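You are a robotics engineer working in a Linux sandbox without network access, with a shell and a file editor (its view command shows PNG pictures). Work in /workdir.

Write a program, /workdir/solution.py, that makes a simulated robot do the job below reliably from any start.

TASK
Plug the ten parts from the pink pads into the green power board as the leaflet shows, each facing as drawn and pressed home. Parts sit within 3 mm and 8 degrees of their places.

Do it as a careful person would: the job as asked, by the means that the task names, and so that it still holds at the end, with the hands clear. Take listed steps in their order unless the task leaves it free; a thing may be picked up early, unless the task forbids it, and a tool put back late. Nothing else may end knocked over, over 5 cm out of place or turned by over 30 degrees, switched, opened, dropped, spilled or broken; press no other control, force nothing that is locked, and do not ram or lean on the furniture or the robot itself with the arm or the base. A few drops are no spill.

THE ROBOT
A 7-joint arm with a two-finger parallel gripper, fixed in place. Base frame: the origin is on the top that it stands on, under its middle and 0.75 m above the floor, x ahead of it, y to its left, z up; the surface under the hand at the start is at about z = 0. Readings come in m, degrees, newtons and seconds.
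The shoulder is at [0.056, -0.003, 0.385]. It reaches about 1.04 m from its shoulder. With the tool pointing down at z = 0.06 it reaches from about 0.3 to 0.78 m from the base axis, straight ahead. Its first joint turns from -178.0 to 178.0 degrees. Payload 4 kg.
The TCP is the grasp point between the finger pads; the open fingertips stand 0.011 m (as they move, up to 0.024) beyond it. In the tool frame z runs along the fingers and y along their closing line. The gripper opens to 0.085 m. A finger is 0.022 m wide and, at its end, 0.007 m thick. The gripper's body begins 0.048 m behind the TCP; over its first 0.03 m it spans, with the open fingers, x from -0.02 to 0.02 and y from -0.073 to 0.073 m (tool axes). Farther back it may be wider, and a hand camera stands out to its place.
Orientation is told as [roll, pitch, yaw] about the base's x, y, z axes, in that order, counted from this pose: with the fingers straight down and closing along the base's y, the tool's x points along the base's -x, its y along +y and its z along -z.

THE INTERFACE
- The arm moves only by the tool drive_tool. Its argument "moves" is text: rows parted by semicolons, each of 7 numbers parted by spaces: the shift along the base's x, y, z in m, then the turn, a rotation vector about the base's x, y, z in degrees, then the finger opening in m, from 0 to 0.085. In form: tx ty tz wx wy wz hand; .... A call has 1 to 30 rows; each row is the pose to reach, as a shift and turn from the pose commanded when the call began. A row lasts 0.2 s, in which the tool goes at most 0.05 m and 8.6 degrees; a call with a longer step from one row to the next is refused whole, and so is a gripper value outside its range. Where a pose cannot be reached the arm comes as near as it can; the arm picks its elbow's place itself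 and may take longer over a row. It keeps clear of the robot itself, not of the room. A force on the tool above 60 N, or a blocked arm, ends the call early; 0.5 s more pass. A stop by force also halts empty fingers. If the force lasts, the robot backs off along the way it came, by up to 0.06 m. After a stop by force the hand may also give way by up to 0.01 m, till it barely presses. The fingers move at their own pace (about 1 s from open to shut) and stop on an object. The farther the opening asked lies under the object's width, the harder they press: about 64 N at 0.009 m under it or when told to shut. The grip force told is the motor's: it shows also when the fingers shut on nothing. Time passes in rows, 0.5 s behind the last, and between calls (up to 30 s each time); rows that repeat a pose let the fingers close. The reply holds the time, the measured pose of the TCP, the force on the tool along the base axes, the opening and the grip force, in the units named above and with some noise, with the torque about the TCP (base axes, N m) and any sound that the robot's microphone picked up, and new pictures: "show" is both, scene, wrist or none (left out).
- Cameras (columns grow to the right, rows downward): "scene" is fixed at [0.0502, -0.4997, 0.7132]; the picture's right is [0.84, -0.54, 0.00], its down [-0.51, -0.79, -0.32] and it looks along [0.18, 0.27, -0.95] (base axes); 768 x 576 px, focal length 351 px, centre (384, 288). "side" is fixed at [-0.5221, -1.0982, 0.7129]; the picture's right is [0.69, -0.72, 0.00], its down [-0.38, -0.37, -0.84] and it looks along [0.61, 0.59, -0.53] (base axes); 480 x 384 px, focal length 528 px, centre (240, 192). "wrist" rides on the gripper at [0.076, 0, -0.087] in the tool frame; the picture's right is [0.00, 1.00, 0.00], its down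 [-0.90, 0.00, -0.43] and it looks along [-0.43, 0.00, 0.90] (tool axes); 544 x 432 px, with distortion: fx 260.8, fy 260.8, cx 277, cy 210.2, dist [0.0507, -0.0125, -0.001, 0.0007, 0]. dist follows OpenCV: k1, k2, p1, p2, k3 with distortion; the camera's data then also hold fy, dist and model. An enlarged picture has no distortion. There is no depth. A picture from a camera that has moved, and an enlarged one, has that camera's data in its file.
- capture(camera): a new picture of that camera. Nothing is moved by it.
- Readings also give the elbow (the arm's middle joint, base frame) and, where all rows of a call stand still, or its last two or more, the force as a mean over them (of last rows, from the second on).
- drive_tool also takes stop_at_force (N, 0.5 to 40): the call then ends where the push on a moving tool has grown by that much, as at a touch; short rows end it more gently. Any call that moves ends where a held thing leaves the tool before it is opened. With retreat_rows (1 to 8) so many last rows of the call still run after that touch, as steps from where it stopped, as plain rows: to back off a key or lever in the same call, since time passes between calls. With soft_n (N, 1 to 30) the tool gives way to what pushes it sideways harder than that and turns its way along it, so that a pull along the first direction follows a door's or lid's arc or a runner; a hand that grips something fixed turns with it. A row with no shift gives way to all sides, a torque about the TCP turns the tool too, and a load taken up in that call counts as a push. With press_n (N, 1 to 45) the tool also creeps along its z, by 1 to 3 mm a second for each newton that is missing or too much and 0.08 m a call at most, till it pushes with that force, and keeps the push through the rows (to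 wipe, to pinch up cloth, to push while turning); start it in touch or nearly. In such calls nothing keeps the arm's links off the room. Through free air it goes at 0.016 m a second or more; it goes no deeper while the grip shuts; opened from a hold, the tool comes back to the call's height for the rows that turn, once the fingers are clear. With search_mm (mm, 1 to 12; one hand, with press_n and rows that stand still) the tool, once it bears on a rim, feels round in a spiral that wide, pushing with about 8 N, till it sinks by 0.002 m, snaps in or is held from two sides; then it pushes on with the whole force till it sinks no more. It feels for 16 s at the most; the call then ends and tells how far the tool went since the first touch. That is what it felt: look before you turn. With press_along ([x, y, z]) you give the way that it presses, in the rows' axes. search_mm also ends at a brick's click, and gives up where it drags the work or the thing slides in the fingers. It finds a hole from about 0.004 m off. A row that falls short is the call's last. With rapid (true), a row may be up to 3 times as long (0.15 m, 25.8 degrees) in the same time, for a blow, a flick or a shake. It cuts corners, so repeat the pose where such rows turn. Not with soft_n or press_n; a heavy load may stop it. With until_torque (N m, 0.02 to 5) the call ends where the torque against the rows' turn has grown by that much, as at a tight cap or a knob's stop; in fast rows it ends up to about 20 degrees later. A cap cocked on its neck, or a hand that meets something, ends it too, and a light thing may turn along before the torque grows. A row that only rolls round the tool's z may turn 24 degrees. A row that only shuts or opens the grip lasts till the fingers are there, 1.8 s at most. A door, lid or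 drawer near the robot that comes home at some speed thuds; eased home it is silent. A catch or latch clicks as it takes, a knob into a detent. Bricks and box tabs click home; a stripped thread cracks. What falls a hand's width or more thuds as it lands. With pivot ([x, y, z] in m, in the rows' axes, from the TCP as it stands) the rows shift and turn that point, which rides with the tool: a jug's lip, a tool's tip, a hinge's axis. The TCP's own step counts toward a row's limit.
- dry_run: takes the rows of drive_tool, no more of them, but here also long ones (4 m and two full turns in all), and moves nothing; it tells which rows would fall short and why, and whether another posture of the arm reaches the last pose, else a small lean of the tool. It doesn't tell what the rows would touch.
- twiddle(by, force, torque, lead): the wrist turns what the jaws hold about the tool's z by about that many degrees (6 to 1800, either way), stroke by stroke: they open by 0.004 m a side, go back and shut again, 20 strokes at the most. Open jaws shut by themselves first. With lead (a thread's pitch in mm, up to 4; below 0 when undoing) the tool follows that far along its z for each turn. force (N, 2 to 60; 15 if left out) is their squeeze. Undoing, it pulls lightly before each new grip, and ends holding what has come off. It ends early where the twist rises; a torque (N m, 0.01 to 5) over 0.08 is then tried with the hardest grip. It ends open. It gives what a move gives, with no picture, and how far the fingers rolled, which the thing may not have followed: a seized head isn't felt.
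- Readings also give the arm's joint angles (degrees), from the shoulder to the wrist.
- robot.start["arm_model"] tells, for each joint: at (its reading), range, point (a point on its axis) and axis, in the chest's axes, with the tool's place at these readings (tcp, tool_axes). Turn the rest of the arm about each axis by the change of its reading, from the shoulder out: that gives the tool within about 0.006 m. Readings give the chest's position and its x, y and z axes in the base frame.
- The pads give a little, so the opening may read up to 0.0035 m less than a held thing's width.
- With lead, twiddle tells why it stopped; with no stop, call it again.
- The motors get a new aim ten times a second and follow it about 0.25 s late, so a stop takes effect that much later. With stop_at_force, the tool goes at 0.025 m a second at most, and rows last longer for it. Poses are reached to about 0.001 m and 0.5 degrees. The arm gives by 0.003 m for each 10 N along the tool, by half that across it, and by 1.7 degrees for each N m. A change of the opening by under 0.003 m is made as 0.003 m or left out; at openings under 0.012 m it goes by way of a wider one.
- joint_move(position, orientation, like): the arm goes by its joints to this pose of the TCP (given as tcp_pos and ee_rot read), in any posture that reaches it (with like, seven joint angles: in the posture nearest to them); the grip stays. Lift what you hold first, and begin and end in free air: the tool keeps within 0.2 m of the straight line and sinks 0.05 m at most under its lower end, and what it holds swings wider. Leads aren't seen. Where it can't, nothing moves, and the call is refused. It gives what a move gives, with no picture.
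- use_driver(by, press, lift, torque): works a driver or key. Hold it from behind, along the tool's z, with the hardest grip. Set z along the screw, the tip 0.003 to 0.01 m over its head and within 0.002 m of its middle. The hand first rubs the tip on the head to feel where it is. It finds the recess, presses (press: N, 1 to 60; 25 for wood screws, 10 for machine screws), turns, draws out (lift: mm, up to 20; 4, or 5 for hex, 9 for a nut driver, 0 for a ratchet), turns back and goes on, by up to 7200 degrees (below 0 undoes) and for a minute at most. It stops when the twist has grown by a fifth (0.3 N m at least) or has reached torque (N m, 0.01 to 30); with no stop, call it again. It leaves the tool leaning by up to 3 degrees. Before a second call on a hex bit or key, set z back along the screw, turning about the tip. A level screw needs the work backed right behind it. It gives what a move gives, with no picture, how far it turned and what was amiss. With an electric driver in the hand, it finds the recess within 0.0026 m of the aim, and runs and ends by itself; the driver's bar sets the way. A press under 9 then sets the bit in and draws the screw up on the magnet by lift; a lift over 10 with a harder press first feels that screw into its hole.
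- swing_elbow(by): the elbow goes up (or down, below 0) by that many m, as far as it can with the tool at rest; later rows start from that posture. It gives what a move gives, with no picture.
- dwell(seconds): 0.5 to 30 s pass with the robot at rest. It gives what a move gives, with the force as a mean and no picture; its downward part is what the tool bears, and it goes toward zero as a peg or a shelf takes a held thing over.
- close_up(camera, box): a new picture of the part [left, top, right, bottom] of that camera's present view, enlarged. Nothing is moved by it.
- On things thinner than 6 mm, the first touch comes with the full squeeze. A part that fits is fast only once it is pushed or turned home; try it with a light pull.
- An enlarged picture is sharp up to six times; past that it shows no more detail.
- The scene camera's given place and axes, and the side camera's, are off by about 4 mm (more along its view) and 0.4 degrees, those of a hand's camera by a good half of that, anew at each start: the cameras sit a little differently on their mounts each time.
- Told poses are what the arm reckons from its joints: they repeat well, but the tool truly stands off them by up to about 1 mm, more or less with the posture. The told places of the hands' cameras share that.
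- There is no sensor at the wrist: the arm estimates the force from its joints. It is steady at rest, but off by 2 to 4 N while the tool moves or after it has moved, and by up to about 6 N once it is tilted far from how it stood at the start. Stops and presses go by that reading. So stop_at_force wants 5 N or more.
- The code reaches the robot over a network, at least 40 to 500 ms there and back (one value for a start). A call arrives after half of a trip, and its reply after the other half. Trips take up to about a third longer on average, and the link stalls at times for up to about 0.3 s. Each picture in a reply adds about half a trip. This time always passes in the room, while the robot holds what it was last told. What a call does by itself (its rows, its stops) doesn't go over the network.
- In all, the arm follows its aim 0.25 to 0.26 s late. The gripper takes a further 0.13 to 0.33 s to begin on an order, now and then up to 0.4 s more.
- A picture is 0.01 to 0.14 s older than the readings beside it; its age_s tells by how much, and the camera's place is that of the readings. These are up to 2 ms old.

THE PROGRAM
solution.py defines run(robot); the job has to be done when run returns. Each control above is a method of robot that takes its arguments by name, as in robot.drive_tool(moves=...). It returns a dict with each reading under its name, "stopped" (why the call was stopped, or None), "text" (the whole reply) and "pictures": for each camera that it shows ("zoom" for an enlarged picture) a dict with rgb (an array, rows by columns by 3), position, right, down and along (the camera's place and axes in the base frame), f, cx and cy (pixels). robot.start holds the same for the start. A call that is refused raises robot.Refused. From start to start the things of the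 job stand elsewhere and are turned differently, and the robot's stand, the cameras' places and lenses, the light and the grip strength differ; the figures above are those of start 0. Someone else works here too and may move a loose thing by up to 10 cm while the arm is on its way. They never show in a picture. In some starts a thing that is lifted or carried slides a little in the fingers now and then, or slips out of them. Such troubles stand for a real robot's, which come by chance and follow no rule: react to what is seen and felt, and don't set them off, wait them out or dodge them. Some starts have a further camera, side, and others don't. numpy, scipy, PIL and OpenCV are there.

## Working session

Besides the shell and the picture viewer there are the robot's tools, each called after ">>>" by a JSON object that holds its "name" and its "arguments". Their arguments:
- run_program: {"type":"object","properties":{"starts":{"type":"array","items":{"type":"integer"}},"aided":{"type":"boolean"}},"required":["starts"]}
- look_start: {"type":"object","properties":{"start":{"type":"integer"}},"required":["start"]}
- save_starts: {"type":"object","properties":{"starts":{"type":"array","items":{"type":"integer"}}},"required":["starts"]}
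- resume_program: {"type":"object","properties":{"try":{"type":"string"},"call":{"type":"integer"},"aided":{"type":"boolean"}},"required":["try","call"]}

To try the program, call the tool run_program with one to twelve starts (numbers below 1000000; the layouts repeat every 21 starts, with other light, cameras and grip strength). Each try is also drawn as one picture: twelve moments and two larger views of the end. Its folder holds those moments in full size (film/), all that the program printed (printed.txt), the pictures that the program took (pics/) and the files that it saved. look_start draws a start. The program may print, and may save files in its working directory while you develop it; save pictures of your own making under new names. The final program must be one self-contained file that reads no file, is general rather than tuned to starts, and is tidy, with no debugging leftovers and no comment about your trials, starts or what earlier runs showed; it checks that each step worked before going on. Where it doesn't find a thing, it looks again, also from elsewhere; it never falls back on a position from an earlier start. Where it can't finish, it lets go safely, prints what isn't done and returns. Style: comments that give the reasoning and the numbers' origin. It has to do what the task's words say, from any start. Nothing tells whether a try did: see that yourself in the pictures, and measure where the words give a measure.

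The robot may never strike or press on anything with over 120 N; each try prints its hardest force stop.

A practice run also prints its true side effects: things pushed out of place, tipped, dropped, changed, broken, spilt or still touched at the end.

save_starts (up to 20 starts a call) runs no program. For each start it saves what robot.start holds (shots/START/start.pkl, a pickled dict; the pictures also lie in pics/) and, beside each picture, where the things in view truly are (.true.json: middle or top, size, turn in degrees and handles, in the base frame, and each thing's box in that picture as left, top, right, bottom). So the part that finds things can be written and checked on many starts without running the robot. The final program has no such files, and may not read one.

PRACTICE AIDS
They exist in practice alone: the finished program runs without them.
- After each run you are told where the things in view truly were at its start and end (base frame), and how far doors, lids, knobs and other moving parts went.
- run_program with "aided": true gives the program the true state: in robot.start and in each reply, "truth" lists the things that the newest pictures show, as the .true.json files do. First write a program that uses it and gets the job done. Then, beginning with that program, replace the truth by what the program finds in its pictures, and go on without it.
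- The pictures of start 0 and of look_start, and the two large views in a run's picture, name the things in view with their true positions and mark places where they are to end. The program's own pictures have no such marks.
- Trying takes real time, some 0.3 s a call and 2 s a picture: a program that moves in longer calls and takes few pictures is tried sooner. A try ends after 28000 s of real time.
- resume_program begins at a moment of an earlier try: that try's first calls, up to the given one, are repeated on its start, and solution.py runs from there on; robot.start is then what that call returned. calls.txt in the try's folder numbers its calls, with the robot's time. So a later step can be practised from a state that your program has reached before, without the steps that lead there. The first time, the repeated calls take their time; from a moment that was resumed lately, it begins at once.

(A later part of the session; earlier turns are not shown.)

```bash
cd /workdir && cat src/b_shape.py src/d_models.py
```

```text
# ----------------------------------------------------------------------------
# Shapes made of coloured boxes, and fitting their edges to pictures
# ----------------------------------------------------------------------------

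def box(x, y, z, colour, radius=0.0):
    """A box from its three spans; a span of no length makes it a print on a face."""
    return np.array([x[0], y[0], z[0]], float), np.array([x[1], y[1], z[1]], float), colour, radius


def span(middle, length):
    return middle - length / 2, middle + length / 2


def entry(lo, hi, origin, rays):
    """For each ray and box, how many ray lengths from the origin it enters (inf: never)."""
    scale = (1 / np.where(np.abs(rays) < 1e-9, 1e-9, rays)).astype(np.float32)
    near, far = np.float32(0), np.float32(np.inf)
    for k in range(3):
        a = np.float32(lo[:, k] - origin[k]) * scale[..., k, None]
        b = np.float32(hi[:, k] - origin[k]) * scale[..., k, None]
        near, far = np.maximum(near, np.minimum(a, b)), np.minimum(far, np.maximum(a, b))
    return np.where(near <= far, near, np.inf)


class Shape:
    def __init__(self, boxes, pitch=1.0):
        self.boxes = boxes
        self.lo, self.hi = (np.array([b[i] for b in boxes]) for i in (0, 1))
        self.solid = (self.hi - self.lo).min(1) > 0
        self.size = self.hi.max(0) - self.lo.min(0)
        self.middle = (self.hi.max(0) + self.lo.min(0)) / 2
        self.solids = solids(*np.dstack([self.lo, self.hi])[self.solid])
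        self.corners = np.array([c for lo, hi in zip(self.lo[self.solid], self.hi[self.solid])
                                 for c in itertools.product(*zip(lo, hi))])
        rows = []
        for index, (lo, hi, colour, radius) in enumerate(boxes):
            for k, i, j in ((0, 1, 2), (1, 2, 0), (2, 0, 1)):
                count = int((hi[k] - lo[k]) / pitch + 0.27) * (colour != "text")  # lettering has no outline
                sides = [(-1, 1) if hi[a] > lo[a] else (0,) for a in (i, j)]
                for si, sj in itertools.product(*sides):
                    n1, n2 = np.eye(3)[i] * si, np.eye(3)[j] * sj
                    core = (lo + hi) / 2 + (n1 + n2) * ((hi - lo) / 2 - radius)
                    for t in (np.arange(count) + 0.5) / max(count, 1) - 0.5:
                        rows.append(np.r_[core + np.eye(3)[k] * t * (hi[k] - lo[k] - 2 * radius),
                                          np.eye(3)[k], n1, n2, radius, index])
        rows = np.array(rows)
        self.core, self.way, self.n1, self.n2 = (rows[:, a:a + 3] for a in (0, 3, 6, 9))
        self.radius, self.owner = rows[:, 12:13], rows[:, 13].astype(int)
        # Prints are known to be lighter (+1) or darker (-1) than what surrounds them.
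        light = np.array([1 if b[2] in ("white", "yellow") else -1 for b in boxes])
        self.tone = (light * ~self.solid)[self.owner]

    def hides(self, eye, points, owner=None):
        """Which points lie behind one of the boxes (other than their own) for that eye."""
        rays = points - eye
        first = entry(self.lo[self.solid] + 0.03, self.hi[self.solid] - 0.03, eye, rays)
        if owner is not None:
            first[owner[:, None] == np.flatnonzero(self.solid)] = np.inf
        return first.min(1) < 1 - 0.05 / np.linalg.norm(rays, axis=1)

    def hit(self, eye, rays):
        """The first box along each ray, and how far it is (inf: none). Prints lie on top of their face."""
        far = entry(self.lo, self.hi, eye, rays)
        return (far * (1 - 1e-4 * ~self.solid)).argmin(-1), far.min(-1)

    def aspects(self):
        """For 400 directions of view: 90 points spread over what shows, their boxes, and the area."""
        z = np.linspace(-0.9975, 0.9975, 400)
        spiral = np.arange(400) * np.pi * (3 - np.sqrt(5))
        ways = np.c_[np.sqrt(1 - z * z) * np.cos(spiral), np.sqrt(1 - z * z) * np.sin(spiral), z]
        scatter = (np.arange(500)[:, None] * [0.7548777, 0.5698403]) % 1  # fills a square evenly
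        points, boxes, areas = [], [], []
        for way in ways:
            across = unit(np.cross(way, EZ))
            plane = np.array([across, np.cross(way, across)])
            flat = (self.corners - self.middle) @ plane.T
            eye = self.middle + 1000 * way
            rays = self.middle + (flat.min(0) + scatter * np.ptp(flat, axis=0)) @ plane - eye
            first, far = self.hit(eye, rays)
            shown = np.flatnonzero(np.isfinite(far))
            some = np.resize(shown, 90)
            points.append(eye + rays[some] * far[some, None] - self.middle)
            boxes.append(first[some])
            areas.append(np.ptp(flat, axis=0).prod() * len(shown) / len(rays))
        return np.float32(ways), np.float32(points), np.array(boxes), np.array(areas)

    def edges(self, eye):
        """Points on all edges as they appear from the eye, and which of them show."""
        sight = eye - self.core
        f1, f2 = (sight * self.n1).sum(1) > 0, (sight * self.n2).sum(1) > 0
        # A rounded edge appears at its crest between two seen faces, else where the sight grazes it.
        crest = unit(self.n1 + self.n2)
        graze = unit(np.cross(self.way, sight))
        graze *= np.sign((graze * crest).sum(1, keepdims=True))
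        points = self.core + self.radius * np.where((f1 & f2)[:, None], crest, graze)
        shown = f1 | f2 | ~self.solid[self.owner]
        shown[shown] = ~self.hides(eye, points[shown], self.owner[shown])
        return points, shown


class View:
    """One picture, undistorted, with its camera's pose T (right, down, along)."""

    def __init__(self, picture, T=None):
        self.rgb, self.f = np.ascontiguousarray(picture["rgb"], np.uint8), picture["f"]
        self.centre = np.array([picture["cx"], picture["cy"]]) - 0.5
        if picture.get("dist") is not None:
            K = np.array([[self.f, 0, self.centre[0]], [0, self.f, self.centre[1]], [0, 0, 1]])
            self.rgb = cv2.undistort(self.rgb, K, np.array(picture["dist"], float))
        axes = np.array([picture[k] for k in ("right", "down", "along")], float).T
        self.T = pose(squared_up(axes), 1000 * np.array(picture["position"], float)) if T is None else T
        self.size = np.array(self.rgb.shape[1::-1])
        # Colour gradients as a tensor, relative to the brightness so that shaded edges count too.
        soft = cv2.GaussianBlur(self.rgb.astype(np.float32), (0, 0), 1.0)
        level = cv2.GaussianBlur(soft.mean(2), (0, 0), 2.0)[..., None] + 40
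        gx, gy = (cv2.Sobel(soft, cv2.CV_32F, a, 1 - a, scale=1 / 8) / level for a in (1, 0))
        self.tensor = np.dstack([(gx * gx).sum(2), (gx * gy).sum(2), (gy * gy).sum(2)])
        self.slope = np.dstack([gx.sum(2), gy.sum(2)])

    def project(self, points):
        c = carry(inv(self.T), points)
        return self.f * c[..., :2] / np.maximum(c[..., 2:], 1) + self.centre

    def rays(self, pixels):
        flat = (np.asarray(pixels, float) - self.centre) / self.f
        return np.concatenate([flat, np.ones_like(flat[..., :1])], -1) @ self.T[:3, :3].T

    def on_level(self, pixels, z):
        rays = self.rays(pixels)
        return self.T[:3, 3] + rays * (z - self.T[2, 3]) / np.minimum(rays[..., 2:], -1e-3)

    def inside(self, pixels, border=0):
        return ((pixels >= border) & (pixels <= self.size - 1 - border)).all(-1)


def sample(image, pixels):
    return cv2.remap(image, np.float32(pixels), None, cv2.INTER_LINEAR)


class Matches:
    """For each visible edge point of a shape, the picture's four best edges along its normal."""

    def __init__(self, shape, T, view, reach, others=()):
        eye = view.T[:3, 3]
        points, shown = shape.edges(carry(inv(T), eye))
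        world = carry(T, points)
        shown &= view.inside(view.project(world), 4)
        for other, where in others:
            back = inv(where)
            shown[shown] = ~other.hides(carry(back, eye), carry(back, world[shown]))
        self.view, self.index = view, np.flatnonzero(shown)
        self.points, world = points[shown], world[shown]
        self.pixels = view.project(world)
        self.grain = np.maximum(carry(inv(view.T), world)[:, 2], 1) / view.f  # mm per pixel
        along = view.project(world + shape.way[shown] @ T[:3, :3].T) - self.pixels
        # Foreshortened edges crowd their points; weigh them by their length in the picture.
        self.length = np.minimum(np.linalg.norm(along, axis=1) * self.grain, 1)
        along = unit(along)
        self.normal = along[:, ::-1] * [1, -1]
        self.offset = self.strength = np.zeros((0, 4))
        if not len(world):
            return
        most = int(np.clip(reach / np.median(self.grain), 4, 40))
        steps = np.arange(-most - 1, most + 2)
        line = self.pixels[:, None] + steps[:, None] * self.normal[:, None]
        J = sum(sample(view.tensor, line + s * along[:, None]) for s in (-2, 0, 2)) / 3
        nx, ny = self.normal[:, :1], self.normal[:, 1:]
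        across = J[..., 0] * nx * nx + 2 * J[..., 1] * nx * ny + J[..., 2] * ny * ny
        # Edges that run more than about 25 degrees off the expected way cancel out here.
        value = np.sqrt(np.maximum(across - 4 * (J[..., 0] + J[..., 2] - across), 0))
        outward = view.project(world + 0.1 * (shape.n1 + shape.n2)[shown] @ T[:3, :3].T) - self.pixels
        rise = self.normal * (-shape.tone[shown] * (outward * self.normal).sum(1))[:, None]
        value *= (sample(view.slope, line) * rise[:, None]).sum(2) >= 0
        a, b, c = value[:, :-2], value[:, 1:-1], value[:, 2:]
        peak = np.where((b > a) & (b >= c), b, 0)
        place = steps[1:-1] + np.clip((c - a) / (2 * np.maximum(2 * b - a - c, 1e-9)), -0.5, 0.5)
        strength = peak ** 2 / (peak ** 2 + 0.025 ** 2)  # camera grain stays under 0.01
        best = np.argsort(-strength * (1 - 0.5 * np.abs(place) / most), axis=1)[:, :4]
        self.offset = np.take_along_axis(place, best, 1)
        self.strength = np.take_along_axis(strength, best, 1)

    def gaps(self, T, blur):
        """Gap (mm) from each point to its likely edge, its weight, and how well an edge is met."""
        moved = ((self.view.project(carry(T, self.points)) - self.pixels) * self.normal).sum(1)
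        gap = (self.offset - moved[:, None]) * self.grain[:, None]
        blur = np.maximum(blur, 0.8 * self.grain)[:, None]
        near = self.strength * np.exp(-0.5 * (gap / blur) ** 2)
        total = near.sum(1)
        return ((near * gap).sum(1) / (total + 1e-9), self.length * total / (total + 0.25),
                near.max(1, initial=0))

    def slopes(self, T):
        """How each point moves along its normal (mm) as T is nudged."""
        arm = self.points @ T[:3, :3].T
        c = carry(inv(self.view.T), arm + T[:3, 3])
        pull = np.c_[self.normal, -(self.normal * c[:, :2]).sum(1) / c[:, 2]] @ self.view.T[:3, :3].T
        return np.c_[pull, np.cross(arm, pull)]


def fit(shape, T, views, reaches=(2.5, 1.2, 0.6), prior=None, others=()):
    """Pull a shape's pose onto the edges in the views, searching within each reach (mm) in turn.

    prior is a pose and its 6 x 6 inverse covariance. Returns the pose and the share of the visible
    edges that were met.
    """
    # The tool stands off its told pose differently in each posture, so each of several views may slip.
    slips, give = np.zeros((len(views), 3)), 0.3 if len(views) > 1 else 0.01
    stiffness = np.diag([0.3] * 3 + [30] * 3 + [give ** -2] * slips.size)  # the first six only damp
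    for reach in reaches:
        found = [Matches(shape, shift(slip) @ T, view, reach, others) for view, slip in zip(views, slips)]
        for blur in reach * np.array([0.5, 0.4, 0.3, 0.25, 0.2]):
            H, g = stiffness.copy(), np.r_[np.zeros(6), -slips.ravel() / give ** 2]
            for m, slip, own in zip(found, slips, np.eye(len(views))):
                gap, weight, _ = m.gaps(shift(slip) @ T, blur)
                J = m.slopes(T)
                J = np.c_[J, np.kron(own, J[:, :3])]
                # Neighbouring points err alike, so each counts as if it were good to 0.3 mm only.
                H += J.T * weight @ J / 0.3 ** 2
                g += J.T @ (weight * gap) / 0.3 ** 2
            if prior is not None:
                H[:6, :6] += prior[1]
                g[:6] += prior[1] @ difference(prior[0], T)
            step = np.linalg.solve(H, g)
            T, slips = nudged(T, step[:6]), slips + step[6:].reshape(-1, 3)
    met = sum((m.gaps(shift(slip) @ T, 0.2)[2] * m.length).sum() for m, slip in zip(found, slips))
    return T, met / (sum(m.length.sum() for m in found) + 5)


# ----------------------------------------------------------------------------
# The things of the job. All sizes are measured from enlarged pictures.
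# ----------------------------------------------------------------------------

PITCH = 2.54  # of the pin headers
PCB_TOP, PAD_TOP, SEAT_TOP = 22.0, 6.0, 17.0  # above the bench


def pin_row(count, y):
    return [box(span(0, count * PITCH), span(y, 2.5), (0, 2.5), "black", 0.1)] + [
        box(span((i - (count - 1) / 2) * PITCH, 0.64), span(y, 0.64), (-6, 0), "gold") for i in range(count)]


class Kind:
    """A kind of part, in the axes that it has on the board and from the face that meets its socket.

    holds are the blocks that the fingers may close on, each with its axis and a cost. Gripping along
    the length is best: the part cannot tip on its pins, and the camera sees its broad side. crown
    is where a finger presses it home; tells are the colours by which it is first noticed.
    """

    def __init__(self, name, boxes, holds, crown, tells, reversible=False):
        self.name, self.shape, self.crown, self.tells = name, Shape(boxes), np.array(crown, float), tells
        self.holds = [(axis, np.array(block, float), cost) for axis, block, cost in holds]
        self.turns = [np.eye(4), pose(turn(EZ, 180))][:1 + reversible]
        self.plug_length = -self.shape.lo[:, 2].min()
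        self.radius = np.linalg.norm(self.shape.size) / 2
        volumes = (self.shape.hi - self.shape.lo).prod(1)
        self.body = volumes @ (self.shape.hi + self.shape.lo) / 2 / volumes.sum()  # about its centre of mass
        # For clearances, all the pins count as one block.
        lo, hi = self.shape.lo[self.shape.solid], self.shape.hi[self.shape.solid]
        pins = hi[:, 2] <= 0
        self.solids = solids(*np.dstack([lo[~pins], hi[~pins]]), np.c_[lo[pins].min(0), hi[pins].max(0)])


CONTROLLER = Kind("controller", pin_row(15, 7.62) + pin_row(15, -7.62) + [
    box((-22, 22), (-9, 9), (2.5, 4.1), "navy", 0.2),
    box((-23.6, -15.5), (-4.55, 4.55), (4.1, 8.0), "yellow", 0.6),
    box((-13.5, -10.5), (-2, 2), (4.1, 6.1), "white", 0.1),
    box((-8.5, -3.5), (-2.5, 2.5), (4.1, 5.1), "black", 0.1),
    box((-0.5, 16.5), (-6, 6), (4.1, 7.0), "metal", 0.2)],
    holds=[(0, ((-23.7, 22), (-4, 4), (2.5, 4.1)), 0), (1, ((-10, 10), (-9, 9), (0, 4.1)), 3)],
    crown=(1, 0, 7), tells=("navy", "yellow"))

DISPLAY = Kind("display", pin_row(7, 11.5) + pin_row(4, -11.5) + [
    box((-17, 17), (-14, 14), (2.5, 4.1), "white", 0.2),
    box((-15.5, 15.5), (-12, 8), (4.1, 8.0), "black", 0.3),
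    box((-9, 9), (9.3, 12.75), (4.1, 5.25), "yellow", 0.2)],
    holds=[(0, ((-17, 17), (-5, 5), (2.5, 4.1)), 0), (1, ((-5, 5), (-14, 14), (2.5, 4.1)), 0.5)],
    crown=(0, 0, 8), tells=("black", "white", "yellow"))

DRIVER = Kind("driver", pin_row(8, 6.35) + pin_row(8, -6.35) + [
    box((-10.2, 10.2), (-7.8, 7.8), (2.5, 4.1), "purple", 0.2),
    box((-9.9, -5.4), (-4.5, 4.5), (4.1, 7.6), "yellow", 0.4)] + [
    box((-3.5, 7.5), span(2.57 * i, 1.05), (4.1, 14.9), "metal") for i in range(-2, 3)],
    holds=[(1, ((-3.5, 7.5), (-5.7, 5.7), (4.1, 14.9)), 0), (0, ((-3.5, 7.5), (-5.7, 5.7), (4.1, 14.9)), 0.3),
           (0, ((-10.2, 10.2), (-7.8, 7.8), (0, 4.1)), 0.3), (1, ((-8, 8), (-7.8, 7.8), (0, 4.1)), 0.5)],
    crown=(2, 0, 14.9), tells=("purple", "yellow"))

RADIO = Kind("radio", pin_row(6, 0) + [
    box((-10, 10), (0, 1.6), (2.5, 32.7), "teal", 0.2),
    box((-7.55, 7.55), (-3, 0), (6.3, 21.2), "metal", 0.2)],
    holds=[(0, ((-10, 10), (0, 1.6), (8, 28)), 0), (1, ((-7.5, 7.5), (-3, 1.6), (6.3, 21.2)), 2)],
    crown=(0, 0.8, 32.7), tells=("teal",))

RELAY = Kind("relay", [
    box((-10.85, 10.85), (-7.4, 7.4), (0, 24), "black", 0.7),
    box((-10.5, -6.4), (-7.62, 7.62), (13.8, 24.1), "white", 0.1),
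    box((-6.4, -5.2), (-5.5, 5.5), (24, 24), "white"),
    box((-5.2, 9.5), (-4, 4), (24, 24), "text")] + [
    box(span(-7, 0.85), span(y, 3.7), (-8.1, 0), "metal") for y in (-3, 3)] + [
    box(span(x, 3.7), span(0, 0.85), (-8.1, 0), "metal") for x in (1, 6)],
    holds=[(1, ((-8, 8), (-7.5, 7.5), (3, 21)), 0), (0, ((-10.85, 10.85), (-5, 5), (3, 21)), 0),
           (2, ((-7, 7), (-2, 2), (-8, 24)), 3)],
    crown=(0, 0, 24), tells=("black", "white"))


def fuse(colour):
    return Kind(f"{colour} fuse", [
        box((-9.27, 9.27), (-1.9, 1.9), (0, 10), colour, 0.4),
        box((-9.55, 9.55), (-2.6, 2.6), (10, 12.6), colour, 0.4)] + [
        box(span(x, 5.3), span(0, 0.65), (-6.5, 0), "metal") for x in (-4.65, 4.65)],
        holds=[(0, ((-9.55, 9.55), (-2, 2), (3, 12.5)), 0), (1, ((-7, 7), (-2.6, 2.6), (3, 12.5)), 3),
               (2, ((-7, 7), (-0.4, 0.4), (-6.3, 12.5)), 3)],
        crown=(0, 0, 12.5), tells=(colour,), reversible=True)


BLUE_FUSE, RED_FUSE = fuse("blue"), fuse("red")

PLUG = Kind("terminal plug", [
    box((-10.55, 10.55), (-6.45, 6.45), (0, 15), "green", 0.6),
    box((-9.5, 9.5), (-3, 3), (-7, 0), "green", 0.3)] + [
    box(span(x, 3.2), (-6.45, -6.45), span(6, 3.2), "black") for x in (-7.5, -2.5, 2.5, 7.5)] + [
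    box((-9, 9), (-1.6, 1.6), (15, 15), "text")],
    holds=[(0, ((-10.5, 10.5), (-5, 5), (2, 14)), 0), (1, ((-8, 8), (-6.5, 6.5), (2, 14)), 0),
           (2, ((-7, 7), (-3, 3), (-7, 15)), 1)],
    crown=(0, 0, 15), tells=("green",))


class Socket:
    """A place on the board, in the board's axes: x to the reader's right, y away, z up from the PCB."""

    def __init__(self, label, kind, x, y, outline, boxes):
        self.label, self.kind = label, kind
        self.home = shift((x, y, max(hi[2] for _, hi, _, _ in boxes)))
        (w, h), line = np.subtract(outline, (0.2, 0.35)), 0.7
        boxes = boxes + [box(span(0, w + line), span(0, h + line), (0, 0), "white"),
                         box(span(0, w - line), span(0, h - line), (0, 0), "board")]
        self.boxes = [(lo + (x, y, 0), hi + (x, y, 0), *rest) for lo, hi, *rest in boxes]


def headers(*rows):
    return [box(span(0, count * PITCH + 0.9), span(y, 3.25), (0, 8.5), "black", 0.1) for count, y in rows]


RELAY_BASE = [box(span(0, 22.2), span(0, 15.1), (0, 9), "grey", 0.5),
              box(span(-7, 1.5), span(0, 11), (9, 9), "black"), box(span(3.5, 10), span(0, 1.5), (9, 9), "black")]
FUSE_HOLDER = [box(span(0, 20), span(0, 6.2), (0, 9), "black", 0.3)] + [
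    box(span(x, 6.9), span(0, 1.85), (9, 9), "yellow") for x in (-4.6, 4.6)]
WELL = [b for s in (1, -1) for b in (box(span(0, 19.5), span(4.05 * s, 1.6), (0, 9), "green", 0.1),
                                     box(span(10.55 * s, 1.6), span(0, 9.7), (0, 9), "green", 0.1))]

# In the leaflet's order. The parts' axes are chosen so that each faces as drawn when they match the
# board's: yellow and white ends to the left, the display's yellow strip away from the reader, the
# radio's shield and the plug's wire holes towards the reader.
SOCKETS = [Socket("MCU", CONTROLLER, -62, 30, (48, 23), headers((15, 7.62), (15, -7.62))),
           Socket("DISPLAY", DISPLAY, -62, -28, (38, 32), headers((7, 11.5), (4, -11.5))),
           Socket("DRIVE A", DRIVER, -8, 32, (26, 21), headers((8, 6.35), (8, -6.35))),
           Socket("DRIVE B", DRIVER, -8, -28, (26, 21), headers((8, 6.35), (8, -6.35))),
           Socket("RADIO", RADIO, 34, 44, (24, 10), headers((6, 0))),
           Socket("RELAY 1", RELAY, 34, 2, (26, 19), RELAY_BASE),
           Socket("RELAY 2", RELAY, 34, -40, (26, 19), RELAY_BASE),
           Socket("15 A", BLUE_FUSE, 78, 4, (26, 12), FUSE_HOLDER),
           Socket("10 A", RED_FUSE, 78, 42, (26, 12), FUSE_HOLDER),
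           Socket("POWER", PLUG, 78, -40, (26, 15), WELL)]

BOARD = Shape([box(span(0, 200), span(0, 124), (-1.6, 0), "board"),
               box(span(0, 215.6), span(0, 137.6), (-PCB_TOP, -14.4), "black", 0.3)]
              + [b for socket in SOCKETS for b in socket.boxes], pitch=2.0)


class Pad:
    """A pink pad. Each seat is a block that holds one part upright: its kind, place and turn."""

    SEAT_SIZES = {CONTROLLER: (41, 18.5), DISPLAY: (24, 27.1), DRIVER: (22, 16.9), RADIO: (18.2, 4.2),
                  RELAY: (22, 15), BLUE_FUSE: (20, 5.8), RED_FUSE: (20, 5.8), PLUG: (24, 10.9)}

    def __init__(self, *seats):
        self.seats = [(kind, pose(turn(EZ, yaw), (x, y, SEAT_TOP))) for kind, x, y, yaw in seats]
        boxes = [box(span(0, 150), span(0, 160), (0, PAD_TOP), "pink", 0.3)]
        for kind, T in self.seats:
            w, h = np.abs(T[:2, :2]) @ self.SEAT_SIZES[kind]
            boxes.append(box(span(T[0, 3], w), span(T[1, 3], h), (PAD_TOP, SEAT_TOP), "pink", 0.2))
        self.shape = Shape(boxes, pitch=1.5)


PADS = [Pad((CONTROLLER, -32.4, 52.1, 0), (DISPLAY, 42.1, 48.1, 90), (DRIVER, -42, -2, 90),
            (DRIVER, 42.2, -8, 0), (RADIO, 0, -56.5, 0)),
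        Pad((RELAY, -42.2, 50.3, 0), (RELAY, 42.2, 50.3, 90), (BLUE_FUSE, -42.1, -3.9, 90),
            (RED_FUSE, 42.1, -3.9, 0), (PLUG, 0, -55.1, 0))]
```

```bash
cd /workdir && cat src/e_arm.py src/f_sight.py
```

```text
# ----------------------------------------------------------------------------
# The arm
# ----------------------------------------------------------------------------

class Mishap(Exception):
    """A step did not work; the job looks again and tries anew."""


class Slipped(Mishap):
    """The part has left the fingers."""


class Moved(Mishap):
    """The board is no longer where it was."""


class Unseen(Mishap):
    """The held part does not show as it should."""


class Lost(Mishap):
    """A part is not to be found."""


TOOL_DOWN = np.diag([-1.0, 1.0, -1.0])
CAMERA = pose(np.array([[0, 1, 0], [-0.9026, 0, -0.4305], [-0.4305, 0, 0.9026]]).T, (76, 0, -87))
# The camera sees the fingertips 34 degrees off the tool's axis; a sight at 11 degrees is well clear of them.
SIGHT = turn(EY, -11) @ EZ


class Joints:
    """Forward and inverse kinematics, from the arm's own description. Angles in radians."""

    # Degrees kept from each joint's end stop, so that the short straight moves never meet one.
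    SPARE = np.array([8, 6, 8, 2, 10, 4, 10])

    def __init__(self, start):
        model = start["arm_model"]
        chest = pose(np.array(start["chest axes"]).T, 1000 * np.array(start["chest position"]))
        self.at, self.limits = np.radians(model["at"]), np.radians(model["range"])
        self.points = carry(chest, 1000 * np.array(model["point"]))
        self.axes = unit(np.array(model["axis"]) @ chest[:3, :3].T)
        self.tool = chest @ pose(squared_up(np.array(model["tool_axes"]).T), 1000 * np.array(model["tcp"]))
        upright, points, _ = self.forward(np.zeros(7))
        self.shoulder, self.upright = np.r_[points[0, :2], points[1, 2]], upright[:3, :3]
        self.upper, self.fore, self.hand = np.diff([*points[1::2, 2], upright[2, 3]])

    def forward(self, q):
        """The tool's pose, and a point on each joint's axis with that axis."""
        T, points, axes = np.eye(4), [], []
        turns = Rotation.from_rotvec(self.axes * (q - self.at)[:, None]).as_matrix()
        for R, point, axis in zip(turns, self.points, self.axes):
            points.append(carry(T, point))
            axes.append(T[:3, :3] @ axis)
            T = T @ pose(R, point - R @ point)
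        return T @ self.tool, np.array(points), np.array(axes)

    def follow(self, q, T):
        """The posture nearest to q that reaches T, or None."""
        for _ in range(10):
            now, points, axes = self.forward(q)
            error = difference(T, now) * [1, 1, 1, 300, 300, 300]
            if np.abs(error).max() < 0.3:
                return q if (self.room(q) > self.SPARE / 2).all() else None
            J = np.c_[np.cross(axes, now[:3, 3] - points), 300 * axes].T
            q = q + J.T @ np.linalg.solve(J @ J.T + 10 * np.eye(6), error)
        return None

    def room(self, q):
        return np.degrees(np.minimum(q - self.limits[:, 0], self.limits[:, 1] - q))

    def best(self, T, near=None):
        """The easiest posture for T and its cost (inf: out of reach), taking the links as straight."""
        reach = T[:3, 3] - self.hand * T[:3, 2] - self.shoulder
        d = np.linalg.norm(reach)
        bend = (d * d - self.upper ** 2 - self.fore ** 2) / (2 * self.upper * self.fore)
        if not -1 < bend < 0.95:  # an elbow straighter than 18 degrees moves the tool poorly
            return None, np.inf
        # The elbow lies on a circle about the line from shoulder to wrist; keep it on the upper half.
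        swing = np.radians(np.arange(-60, 61, 5.0))[:, None]
        out = (d * d + self.upper ** 2 - self.fore ** 2) / (2 * d)
        aside = unit(np.cross(reach, EZ))
        elbow = reach * out / d + np.sqrt(self.upper ** 2 - out ** 2) * (
            np.cos(swing) * np.cross(aside, reach / d) + np.sin(swing) * aside)
        z3, z4 = elbow / self.upper, (reach - elbow) / self.fore
        hinge = unit(np.cross(z3, z4))

        def euler(M):
            return np.stack([np.arctan2(M[:, 1, 2], M[:, 0, 2]), np.arccos(np.clip(M[:, 2, 2], -1, 1)),
                             np.arctan2(M[:, 2, 1], -M[:, 2, 0])], 1)

        shoulder = euler(np.stack([np.cross(hinge, z3), hinge, z3], 2)) * [1, 1, -1]
        wrist = euler(np.stack([np.cross(hinge, z4), hinge, z4], 1) @ T[:3, :3] @ self.upright.T) * [-1, 1, -1]
        q = np.concatenate([np.c_[shoulder, np.full(len(swing), np.arccos(bend)), w]
                            for w in (wrist, wrist * [1, -1, 1] + [np.pi, 0, np.pi])])
        q = (q + np.pi) % (2 * np.pi) - np.pi
        room = self.room(q)
        cost = np.tile(swing[:, 0], 2) ** 2 + (np.maximum(1 - room / 30, 0) ** 2).sum(1) + 0.5 * (q[:, 5] < 0)
        cost += np.maximum(1 - np.abs(q[:, 5]) / 0.25, 0)  # a straight wrist spins at each small move
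        if near is not None:
            cost += 0.04 * ((q - near) ** 2).sum(1)
        cost[(room < self.SPARE).any(1)] = np.inf
        return q[cost.argmin()], cost.min()

    def posture(self, T, near=None):
        q, cost = self.best(T, near)
        return self.follow(q, T) if np.isfinite(cost) else None

    def between(self, a, b):
        """Postures from a to b, bent so that the tool keeps near the straight line and leans little."""
        A, B = self.forward(a)[0], self.forward(b)[0]
        way = []
        for share in np.linspace(0, 1, self.legs(a, b) + 1)[1:-1]:
            q = even = a + share * (b - a)
            wanted = A + share * (B - A)
            for _ in range(6):
                T, points, axes = self.forward(q)
                # A radian of lean counts as 150 mm of distance, a radian of any joint as 60.
                J = np.c_[np.cross(axes, T[:3, 3] - points), 150 * np.cross(axes, T[:3, 2]), 60 * np.eye(7)].T
                error = np.r_[wanted[:3, 3] - T[:3, 3], 150 * (unit(wanted[:3, 2]) - T[:3, 2]), 60 * (even - q)]
                q = np.clip(q + np.linalg.lstsq(J, error)[0], *(self.limits + np.radians(np.outer(self.SPARE, (0.5, -0.5)))).T)
            way.append(q)
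        return [a, *way, b]

    @staticmethod
    def legs(a, b):
        """Into how many joint moves to part a way so that the tool bows out by 30 mm at the most."""
        return int(np.ceil((np.abs(b - a) / np.radians([35, 25, 40, 35, 45, 40, 120])).max() - 0.01))

    def bulk(self, q, carried):
        """The solids of the forearm, and of all that the tool carries, in this posture."""
        T, points, axes = self.forward(q)
        along = unit(points[5] - points[3])
        across = unit(np.cross(axes[3], along))
        forearm = pose(np.array([across, np.cross(along, across), along]).T, points[3])
        return np.concatenate([placed(T, carried), placed(forearm, solids(((-52, 52), (-60, 60), (-50, self.fore))))])


class Arm:
    """The robot's controls in mm and poses. T is the tool as measured, aim as last commanded."""

    def __init__(self, robot):
        self.robot, self.joints = robot, Joints(robot.start)
        self.lens = robot.start["pictures"]["wrist"]
        self.camera = CAMERA
        self.snapped = False
        self.note(robot.start)
        self.aim, self.opening = self.T, min(self.gap, 85)

    def note(self, reply):
        self.T = pose(Rotation.from_euler("xyz", reply["ee_rot"], degrees=True).as_matrix() @ TOOL_DOWN,
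                      1000 * np.array(reply["tcp_pos"]))
        self.q, self.gap = np.radians(reply["joint angles"]), 1000 * reply["finger_gap"]
        self.force, self.squeeze = np.array(reply["force"]), reply["gripper_force"]
        heard = [line for line in reply["text"].splitlines() if line.startswith("heard")]
        self.snapped |= any(word in line for line in heard for word in ("snap", "click"))
        self.stopped = reply["stopped"]
        if self.stopped:
            self.aim = self.T
            if "left the tool" in self.stopped:
                raise Slipped("the part slipped out of the fingers")

    def glide(self, T, pace=20.0, opening=None, **options):
        """Go straight to T at `pace` mm a row; tells whether the move ran to its end."""
        self.opening = self.opening if opening is None else opening
        step = difference(T, self.aim) * [1, 1, 1, *[180 / np.pi] * 3]
        count = int(np.clip(np.ceil(max(np.linalg.norm(step[:3]) / pace, np.linalg.norm(step[3:]) / 5)), 1, 28))
        shares = np.minimum(np.arange(1, count + 2) / count, 1)  # a last row at rest lets the arm settle
        rows = [np.r_[share * step[:3] / 1000, share * step[3:], self.opening / 1000] for share in shares]
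        try:
            reply = self.robot.drive_tool(moves="; ".join(" ".join(f"{v:.5f}" for v in row) for row in rows), **options)
        except self.robot.Refused as refusal:
            raise Mishap(f"a move was refused: {refusal}")
        self.aim = T
        self.note(reply)
        return not self.stopped

    def settle(self, T, within=0.35):
        """Go to T in free air, and take out what the joints' friction leaves of the way."""
        if np.linalg.norm(T[:3, 3] - self.T[:3, 3]) > 1.5:
            self.glide(T)
        for _ in range(3):
            error = difference(T, self.T)
            if np.linalg.norm(error[:3]) < within:
                return
            if np.linalg.norm(error[:3]) > 4:
                raise Mishap("the tool fell short of its place")
            self.glide(nudged(self.aim, 0.8 * error))

    def descend(self, T, point, heights):
        """Bring a point of the tool down through these heights over where it is with the tool at T.

        Each joint lags its aim by its friction, so the tool drifts aside by up to 1 mm as it sets off.
        Each step takes out what the one before has left, until something bears on the tool.
        """
        drift = np.zeros(3)
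        for height in heights:
            self.glide(shift(drift + height * EZ) @ T, 2)
            error = carry(T, point) + height * EZ - carry(self.T, point)
            if self.stopped or error[2] < -1.5:
                return
            drift += 0.8 * error * [1, 1, 0]
        self.glide(shift(drift + (heights[-1] - 1.5) * EZ) @ T, 2)

    def grip(self, opening):
        self.opening = float(np.clip(opening, 0, 85))
        self.note(self.robot.drive_tool(moves=f"0 0 0 0 0 0 {self.opening / 1000:.4f}"))

    def is_clear(self, postures, carried, obstacles, margin):
        """Whether the way through these postures keeps the margin, or what its ends allow."""
        way = [postures[0]]
        for a, b in zip(postures, postures[1:]):
            # No point of the hand is farther than these levers (mm) from each joint.
            count = int(np.abs(b - a) @ [700, 700, 500, 500, 300, 350, 110] / 25) + 2
            way += list(np.linspace(a, b, count)[1:])
        ends = [clearance(self.joints.bulk(q, carried), obstacles, enough=margin)[0] for q in (way[0], way[-1])]
        chunks = (np.concatenate([self.joints.bulk(q, carried) for q in way[first::4]]) for first in range(min(4, len(way))))
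        return all(clearance(chunk, obstacles, enough=margin)[0] > min(ends) - 1.5 for chunk in chunks)

    def route(self, goal, carried, obstacles):
        """Postures that lead to the goal through free air, as low and as straight as will do."""
        ends = [self.joints.forward(q)[0] for q in (self.q, goal)]
        chance = np.random.default_rng(0)
        for lift, detours in ((0, 0), (25, 0), (60, 0), (120, 10), (0, 30), (200, 30), (60, 100)):
            a, b = (self.joints.follow(q, shift(lift * EZ) @ T) for q, T in zip((self.q, goal), ends))
            a, b = self.q if a is None else a, goal if b is None else b
            # A detour leans the upper arm back and opens the elbow, which raises the hand.
            bends = chance.normal([0, -0.3, 0, -0.3, 0, 0.2, 0], [0.25, 0.2, 0.2, 0.3, 0.2, 0.4, 0.3], (detours, 7))
            for middle in [self.joints.between(a, b), *([a, (a + b) / 2 + bend, b] for bend in sorted(bends, key=np.linalg.norm))]:
                way = [self.q, *middle, goal]
                if (self.joints.room(np.array(way[2:-2] or way)) > 0).all() and self.is_clear(way, carried, obstacles, 12):
                    return way
        raise Mishap("no clear way for the arm")

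    def travel(self, goal, obstacles, load=solids()):
        """Go to a posture by the joints, in legs so short that the robot keeps to the checked way."""
        way = self.route(goal, np.concatenate([hand(self.gap), load]), obstacles)
        for a, b in zip(way, way[1:]):
            for q in np.linspace(a, b, self.joints.legs(a, b) + 1)[1:]:
                T = self.joints.forward(q)[0]
                try:
                    reply = self.robot.joint_move(
                        position=(T[:3, 3] / 1000).tolist(), like=np.degrees(q).tolist(),
                        orientation=Rotation.from_matrix(T[:3, :3] @ TOOL_DOWN).as_euler("xyz", degrees=True).tolist())
                except self.robot.Refused:
                    self.glide(T)  # over one leg the straight way is much the same
                else:
                    self.aim = T
                    self.note(reply)
                if self.stopped or np.linalg.norm(self.T[:3, 3] - T[:3, 3]) > 10:
                    raise Mishap(f"the arm did not get through: {self.stopped}")

    def face(self, target, distance, obstacles, taken=(), screens=solids(), load=solids()):
        """Bring the camera to where it sees the target past the screens, from another side than those taken."""
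        options = []
        for lean, azimuth in itertools.product((14, 26, 38), range(0, 360, 30)):
            outward = turn(EZ, azimuth) @ turn(EY, lean)
            apart = min((np.degrees(np.arccos(min(outward[:, 2] @ unit(eye - target), 1))) for eye in taken), default=90)
            beam = placed(pose(outward, target), solids(((-4, 4), (-4, 4), (10, distance))))
            # Views 40 degrees apart fix the depth about as well as the other two directions.
            fault = max(40 - apart, 0) / 8 + abs(lean - 26) / 40 + (8 - clearance(beam, screens, enough=8)[0]) / 6
            for yaw in range(0, 360, 30):
                R = turn(EZ, yaw) @ TOOL_DOWN
                R = turn(np.cross(outward[:, 2], R @ SIGHT), np.degrees(np.arccos(-outward[:, 2] @ R @ SIGHT))) @ R
                T = pose(R, target + distance * outward[:, 2] - R @ CAMERA[:3, 3])
                q, cost = self.joints.best(T, self.q)
                if np.isfinite(cost):
                    options.append((fault + cost + 0.15 * np.abs(q - self.q).sum(), T))
        carried = np.concatenate([hand(self.gap), load])
        for _, T in sorted(options, key=lambda option: option[0]):
            q = self.joints.posture(T, self.q)
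            if q is not None and clearance(self.joints.bulk(q, carried), obstacles)[0] > 11:
                return self.travel(q, obstacles, load)
        raise Mishap("no place to look from")

    def look(self, target, width):
        """A picture from the hand camera, enlarged to show `width` mm across at the target."""
        x, y, z = carry(inv(self.T @ self.camera), target)
        whole = np.array(self.lens["rgb"].shape[1::-1], float)
        size = np.clip(width * self.lens["f"] / z / whole[0], 1 / 6, 0.95) * whole
        middle = self.lens["f"] * np.array([x, y]) / z + [self.lens["cx"], self.lens["cy"]]
        corner = np.clip(middle - size / 2, 0, whole - size)
        reply = self.robot.close_up(camera="wrist", box=np.r_[corner, corner + size].tolist())
        # The camera's place is taken from the tool's, so that what it sees is right for the fingers.
        return View(reply["pictures"]["zoom"], self.T @ self.camera)


# ----------------------------------------------------------------------------
# Finding a part's pose from its colours
# ----------------------------------------------------------------------------

# Colours in a picture that is balanced so that the pads come out as PINK.
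PINK, WOOD = (170, 120, 132), (150, 100, 45)
PAINTS = dict(black=(40, 41, 42), white=(220, 224, 223), yellow=(224, 204, 40), navy=(53, 100, 179),
              purple=(89, 52, 127), teal=(30, 94, 100), blue=(59, 131, 228), red=(201, 53, 48),
              green=(110, 209, 97), gold=(208, 170, 57), metal=(180, 186, 184))
BLACK, *SHINY = (list(PAINTS).index(name) for name in ("black", "gold", "metal"))
SURE = 2.0  # the most that one pixel may say for or against a colour (a log of odds)
BINS = (48, 48, 16)


def colour_bins(rgb):
    """Bin by the logs of red / green, blue / green and brightness: shade shifts only the last."""
    r, g, b = np.moveaxis(np.log(np.minimum(rgb, 300) + 12), -1, 0)  # the 12 calms the grain of dark pixels
    index = [(r - g + 1.2) / 3, (b - g + 1.6) / 3, (np.maximum(np.maximum(r, g), b) - 2.6) / 3.2]
    return np.ravel_multi_index([(v * n).astype(int) for v, n in zip(index, BINS)], BINS, mode="clip")


def density(rgb, blur):
    counts = np.bincount(colour_bins(rgb).ravel(), minlength=np.prod(BINS)).reshape(BINS)
    return gaussian_filter(counts / max(counts.sum(), 1), blur, mode="nearest").ravel()


@functools.cache
def paint_densities():
    """How each paint may look: lit directly or by what the pads and the wood throw back, with gloss or glare."""
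    def linear(colour):
        return (np.array(colour) / 255) ** 2.2

    where, direct, strength, glaring, sheen = np.random.default_rng(0).random((5, 30000, 1))
    bounce = 0.5 * np.where(where < 0.7, linear(PINK), linear(WOOD))
    light = (bounce + direct ** 0.7 * (1 - bounce)) * 0.45 * 3.7 ** strength
    gloss = np.where(glaring < 0.12, 0.5 * sheen ** 2, light * (0.007 + 0.032 * sheen))
    return np.array([density(255 * (linear(paint) * light + gloss) ** (1 / 2.2), (1, 1, 0.6)) for paint in PAINTS.values()])


@functools.cache
def paint_numbers(shape):
    """Each box's place in PAINTS, or one past the end for colours that tell nothing."""
    return np.array([list(PAINTS).index(b[2]) if b[2] in PAINTS else len(PAINTS) for b in shape.boxes])


class Evidence:
    """What each pixel of a view says for each paint, against the colours that surround the target.

    Pixels within `radius` of the target do not count as surroundings. Those that show one of the
    other shapes say nothing, unless it is a pad or the bare board, which no part resembles.
    """

    def __init__(self, view, balance, target, radius=0, others=()):
        self.view, self.eye = view, view.T[:3, 3]
        depth = carry(inv(view.T), target)[2]
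        self.scale = max(round(0.4 * view.f / depth), 1)  # pixels of about 0.4 mm are fine enough
        self.grain = self.scale * depth / view.f
        w, h = view.size // self.scale
        rgb = cv2.resize(view.rgb[:h * self.scale, :w * self.scale], (w, h), interpolation=cv2.INTER_AREA) * balance
        self.pixels = (np.dstack(np.meshgrid(np.arange(w), np.arange(h))) + 0.5) * self.scale - 0.5
        self.depth, self.taken, self.says = np.full((h, w), np.inf), np.zeros((h, w), bool), np.zeros((h, w))
        for shape, T in others:
            self.leave_out(shape, T)
        far = np.linalg.norm(self.pixels - view.project(target), axis=2) * depth / view.f > radius
        around = rgb[far & ~self.taken][::3]
        usual = density(np.concatenate([around * shade for shade in (1, 1, 0.7, 0.5, 0.35)]), (0.8, 0.8, 0.8))
        odds = (paint_densities() + 1e-5) / (usual + 0.03 * paint_densities().sum(0) + 4e-5)
        odds[SHINY] = 0.5 + 0.5 * odds[SHINY]  # these often mirror their surroundings
        # So do glossy black faces, dimly: no dark pixel (under about 80) speaks against black.
        dark = np.arange(len(usual)) % BINS[2] <= 9
        odds[BLACK, dark] = np.maximum(odds[BLACK, dark], 1)
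        table = np.c_[np.clip(np.log(odds), -SURE, SURE).T / SURE, np.zeros(len(usual))]
        self.says = np.float32(table)[colour_bins(rgb)]
        self.says[self.taken] = self.says[[0, -1]] = self.says[:, [0, -1]] = 0

    def leave_out(self, shape, T):
        cells, boxes, far = self.covered(shape, T)
        self.depth[cells] = far
        self.taken[cells] = np.array([b[2] not in ("pink", "board") for b in shape.boxes])[boxes]
        self.says[self.taken] = 0

    def covered(self, shape, T):
        """The cells in which a shape shows in front of the others, which of its boxes shows there, and how far."""
        corners = self.view.project(carry(T, shape.corners)) / self.scale
        (left, top), (right, bottom) = np.clip([corners.min(0), corners.max(0) + 2], 0, 1e4).astype(int)
        back, window = inv(T), np.s_[top:bottom, left:right]
        first, far = shape.hit(carry(back, self.eye), self.view.rays(self.pixels[window]) @ back[:3, :3].T)
        rows, columns = np.nonzero(far < self.depth[window])
        return (rows + top, columns + left), first[rows, columns], far[rows, columns]

    def rate(self, shape, T):
        """How much of a shape's picture (mm2) has the right colours, less how much has wrong ones; and its area."""
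        cells, boxes, _ = self.covered(shape, T)
        paints = paint_numbers(shape)[boxes]
        counts = np.where(np.isin(paints, SHINY), 0.3, paints < len(PAINTS)) * ~self.taken[cells]
        return np.array([self.says[(*cells, paints)].sum(), counts.sum()]) * self.grain ** 2

    def rate_many(self, shape, R, middles):
        """The first figure of rate, roughly, for many turns and places of the shape's middle."""
        ways, points, boxes, areas = shape.aspects
        aspect = (np.float32(np.einsum("nij,ni->nj", R, self.eye - middles)) @ ways.T).argmax(1)
        back = inv(self.view.T)
        c = points[aspect] @ np.float32(back[:3, :3] @ R).transpose(0, 2, 1) + np.float32(carry(back, middles))[:, None]
        h, w, n = self.says.shape
        column, row = (np.clip((c[..., k] / c[..., 2] * self.view.f + self.view.centre[k] + 0.5) / self.scale,
                               0, most - 1).astype(int) for k, most in enumerate((w, h)))
        said = self.says.ravel()[(row * w + column) * n + paint_numbers(shape)[boxes][aspect]]
        return said.mean(1) * areas[aspect]

    def heat(self, kind, grid):
        """How much more of each of a kind's telling colours shows at each point of a level grid than around it."""
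        cells = (self.view.project(grid) + 0.5) / self.scale - 0.5
        blur = 0.5 * kind.radius / (grid[0, 1, 0] - grid[0, 0, 0])
        shares = []
        for name in kind.tells:
            shown = sample(np.maximum(self.says[..., list(PAINTS).index(name)], 0) ** 2, cells)
            shares.append(cv2.GaussianBlur(shown, (0, 0), blur) - 1.5 * cv2.GaussianBlur(shown, (0, 0), 3 * blur))
        return np.prod(np.maximum(shares, 0), axis=0) ** (1 / len(shares))


def guesses(kind, evidence, T, spread, most=8):
    """Distinct likely poses near T, by hill climbing from many random ones.

    spread holds, as rows, the shifts (mm) and turns (radians) by which the pose may be off; turns
    of a radian or more mean that the part may lie any way up.
    """
    shape, chance = kind.shape, np.random.default_rng(0)
    tumbled = np.abs(spread[:, 3:]).max() >= 1

    def rated(R, p):
        return R, p, sum(e.rate_many(shape, R, p) for e in evidence)

    def shaken(R, p, mm, degrees):
        sizes = np.maximum(np.linalg.norm(spread[:, :3], axis=1) / mm, np.linalg.norm(spread[:, 3:], axis=1) / np.radians(degrees))
        steps = chance.normal(size=(len(p), len(spread))) @ (spread / np.maximum(sizes, 1)[:, None])
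        return rated(Rotation.from_rotvec(steps[:, 3:]).as_matrix() @ R, p + steps[:, :3])

    def climbed(R, p, score, rounds, mm, degrees):
        for _ in range(rounds):
            new = shaken(R, p, mm, degrees)
            better = new[2] > score
            R[better], p[better], score[better] = (values[better] for values in new)
        return R, p, score

    def best(R, p, score, count, degrees):
        order = np.argsort(-score)[:600]
        likeness = np.max([R[order].reshape(-1, 9) @ (R[order] @ S[:3, :3]).reshape(-1, 9).T for S in kind.turns], axis=0)
        order = order[~np.triu(likeness > 1 + 2 * np.cos(np.radians(degrees)) + 1e-6, 1).any(0)][:count]
        return R[order], p[order], score[order]

    R, p, score = shaken(T[:3, :3], np.tile(carry(T, shape.middle), (3000, 1)), 100, 360)
    if tumbled:
        # Once the place is roughly known, spend the guesses on the turn.
        p = np.median(p[np.argsort(-score)[:40]], axis=0) + chance.normal(0, 2, (8000, 3))
        found = climbed(*best(*rated(Rotation.random(len(p), chance).as_matrix(), p), 500, 0), 12, 1.2, 8)
        found = best(*climbed(*best(*found, 120, 15), 20, 0.7, 5), 30, 25)
        # A boxy part looks much the same after quarter turns about its body, so try those of the best too.
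        R, p, _ = best(*found, 6, 25)
        turned = R[:, None] @ Rotation.create_group("O").as_matrix()
        p = p[:, None] + (R[:, None] - turned) @ (kind.body - shape.middle)
        found = map(np.concatenate, zip(found, rated(turned.reshape(-1, 3, 3), p.reshape(-1, 3))))
    else:
        found = best(R, p, score, 100, 0)
    apart = 20 if tumbled else 5
    R, p, score = best(*climbed(*best(*climbed(*found, 25, 0.7, 5), 24, apart), 50, 0.3, 2.5), most, apart)
    return [pose(r, c - r @ shape.middle) for r, c, s in zip(R, p, score) if s >= score[0] - 0.3 * abs(score[0])]


class Sighting:
    """A pose fitted to the edges, with how well the colours match (-1 to 1) and the share of edges met."""

    def __init__(self, kind, evidence, T, others, prior=None):
        self.T, self.share = fit(kind.shape, T, [e.view for e in evidence], (2, 1.2, 0.6), prior, others)
        self.right, area = sum(e.rate(kind.shape, self.T) for e in evidence)
        self.match, self.prior = self.right / (area + 20), prior


def likeliest(kind, evidence, starts, others, shakes=0):
    """The best of the fits from these (pose, prior) pairs; shaking it gets it out of near misses."""
    def merit(s):
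        return 0.6 * s.right / most + s.share

    found = [Sighting(kind, evidence, T, others, prior) for T, prior in starts]
    most, chance = max(max(abs(s.right) for s in found), 1), np.random.default_rng(0)
    best = max(found, key=merit)
    for count in range(shakes):
        if count > 3 and best.share > 0.72:
            break
        size = (1 + count % 2) * np.array([0.4, 0.4, 0.4, 0.08, 0.08, 0.08])
        T = nudged(best.T @ shift(kind.body), chance.normal(0, size)) @ shift(-kind.body)
        best = max(best, Sighting(kind, evidence, T, others, best.prior), key=merit)
    return best


def anyhow(mm):
    return np.diag([mm, mm, mm, 3, 3, 3.0])


def trust(mm, degrees):
    """The inverse covariance of a pose that is good to so much along, and about, each axis."""
    return np.diag(1 / np.r_[np.broadcast_to(mm, 3), np.radians(np.broadcast_to(degrees, 3))] ** 2)
```

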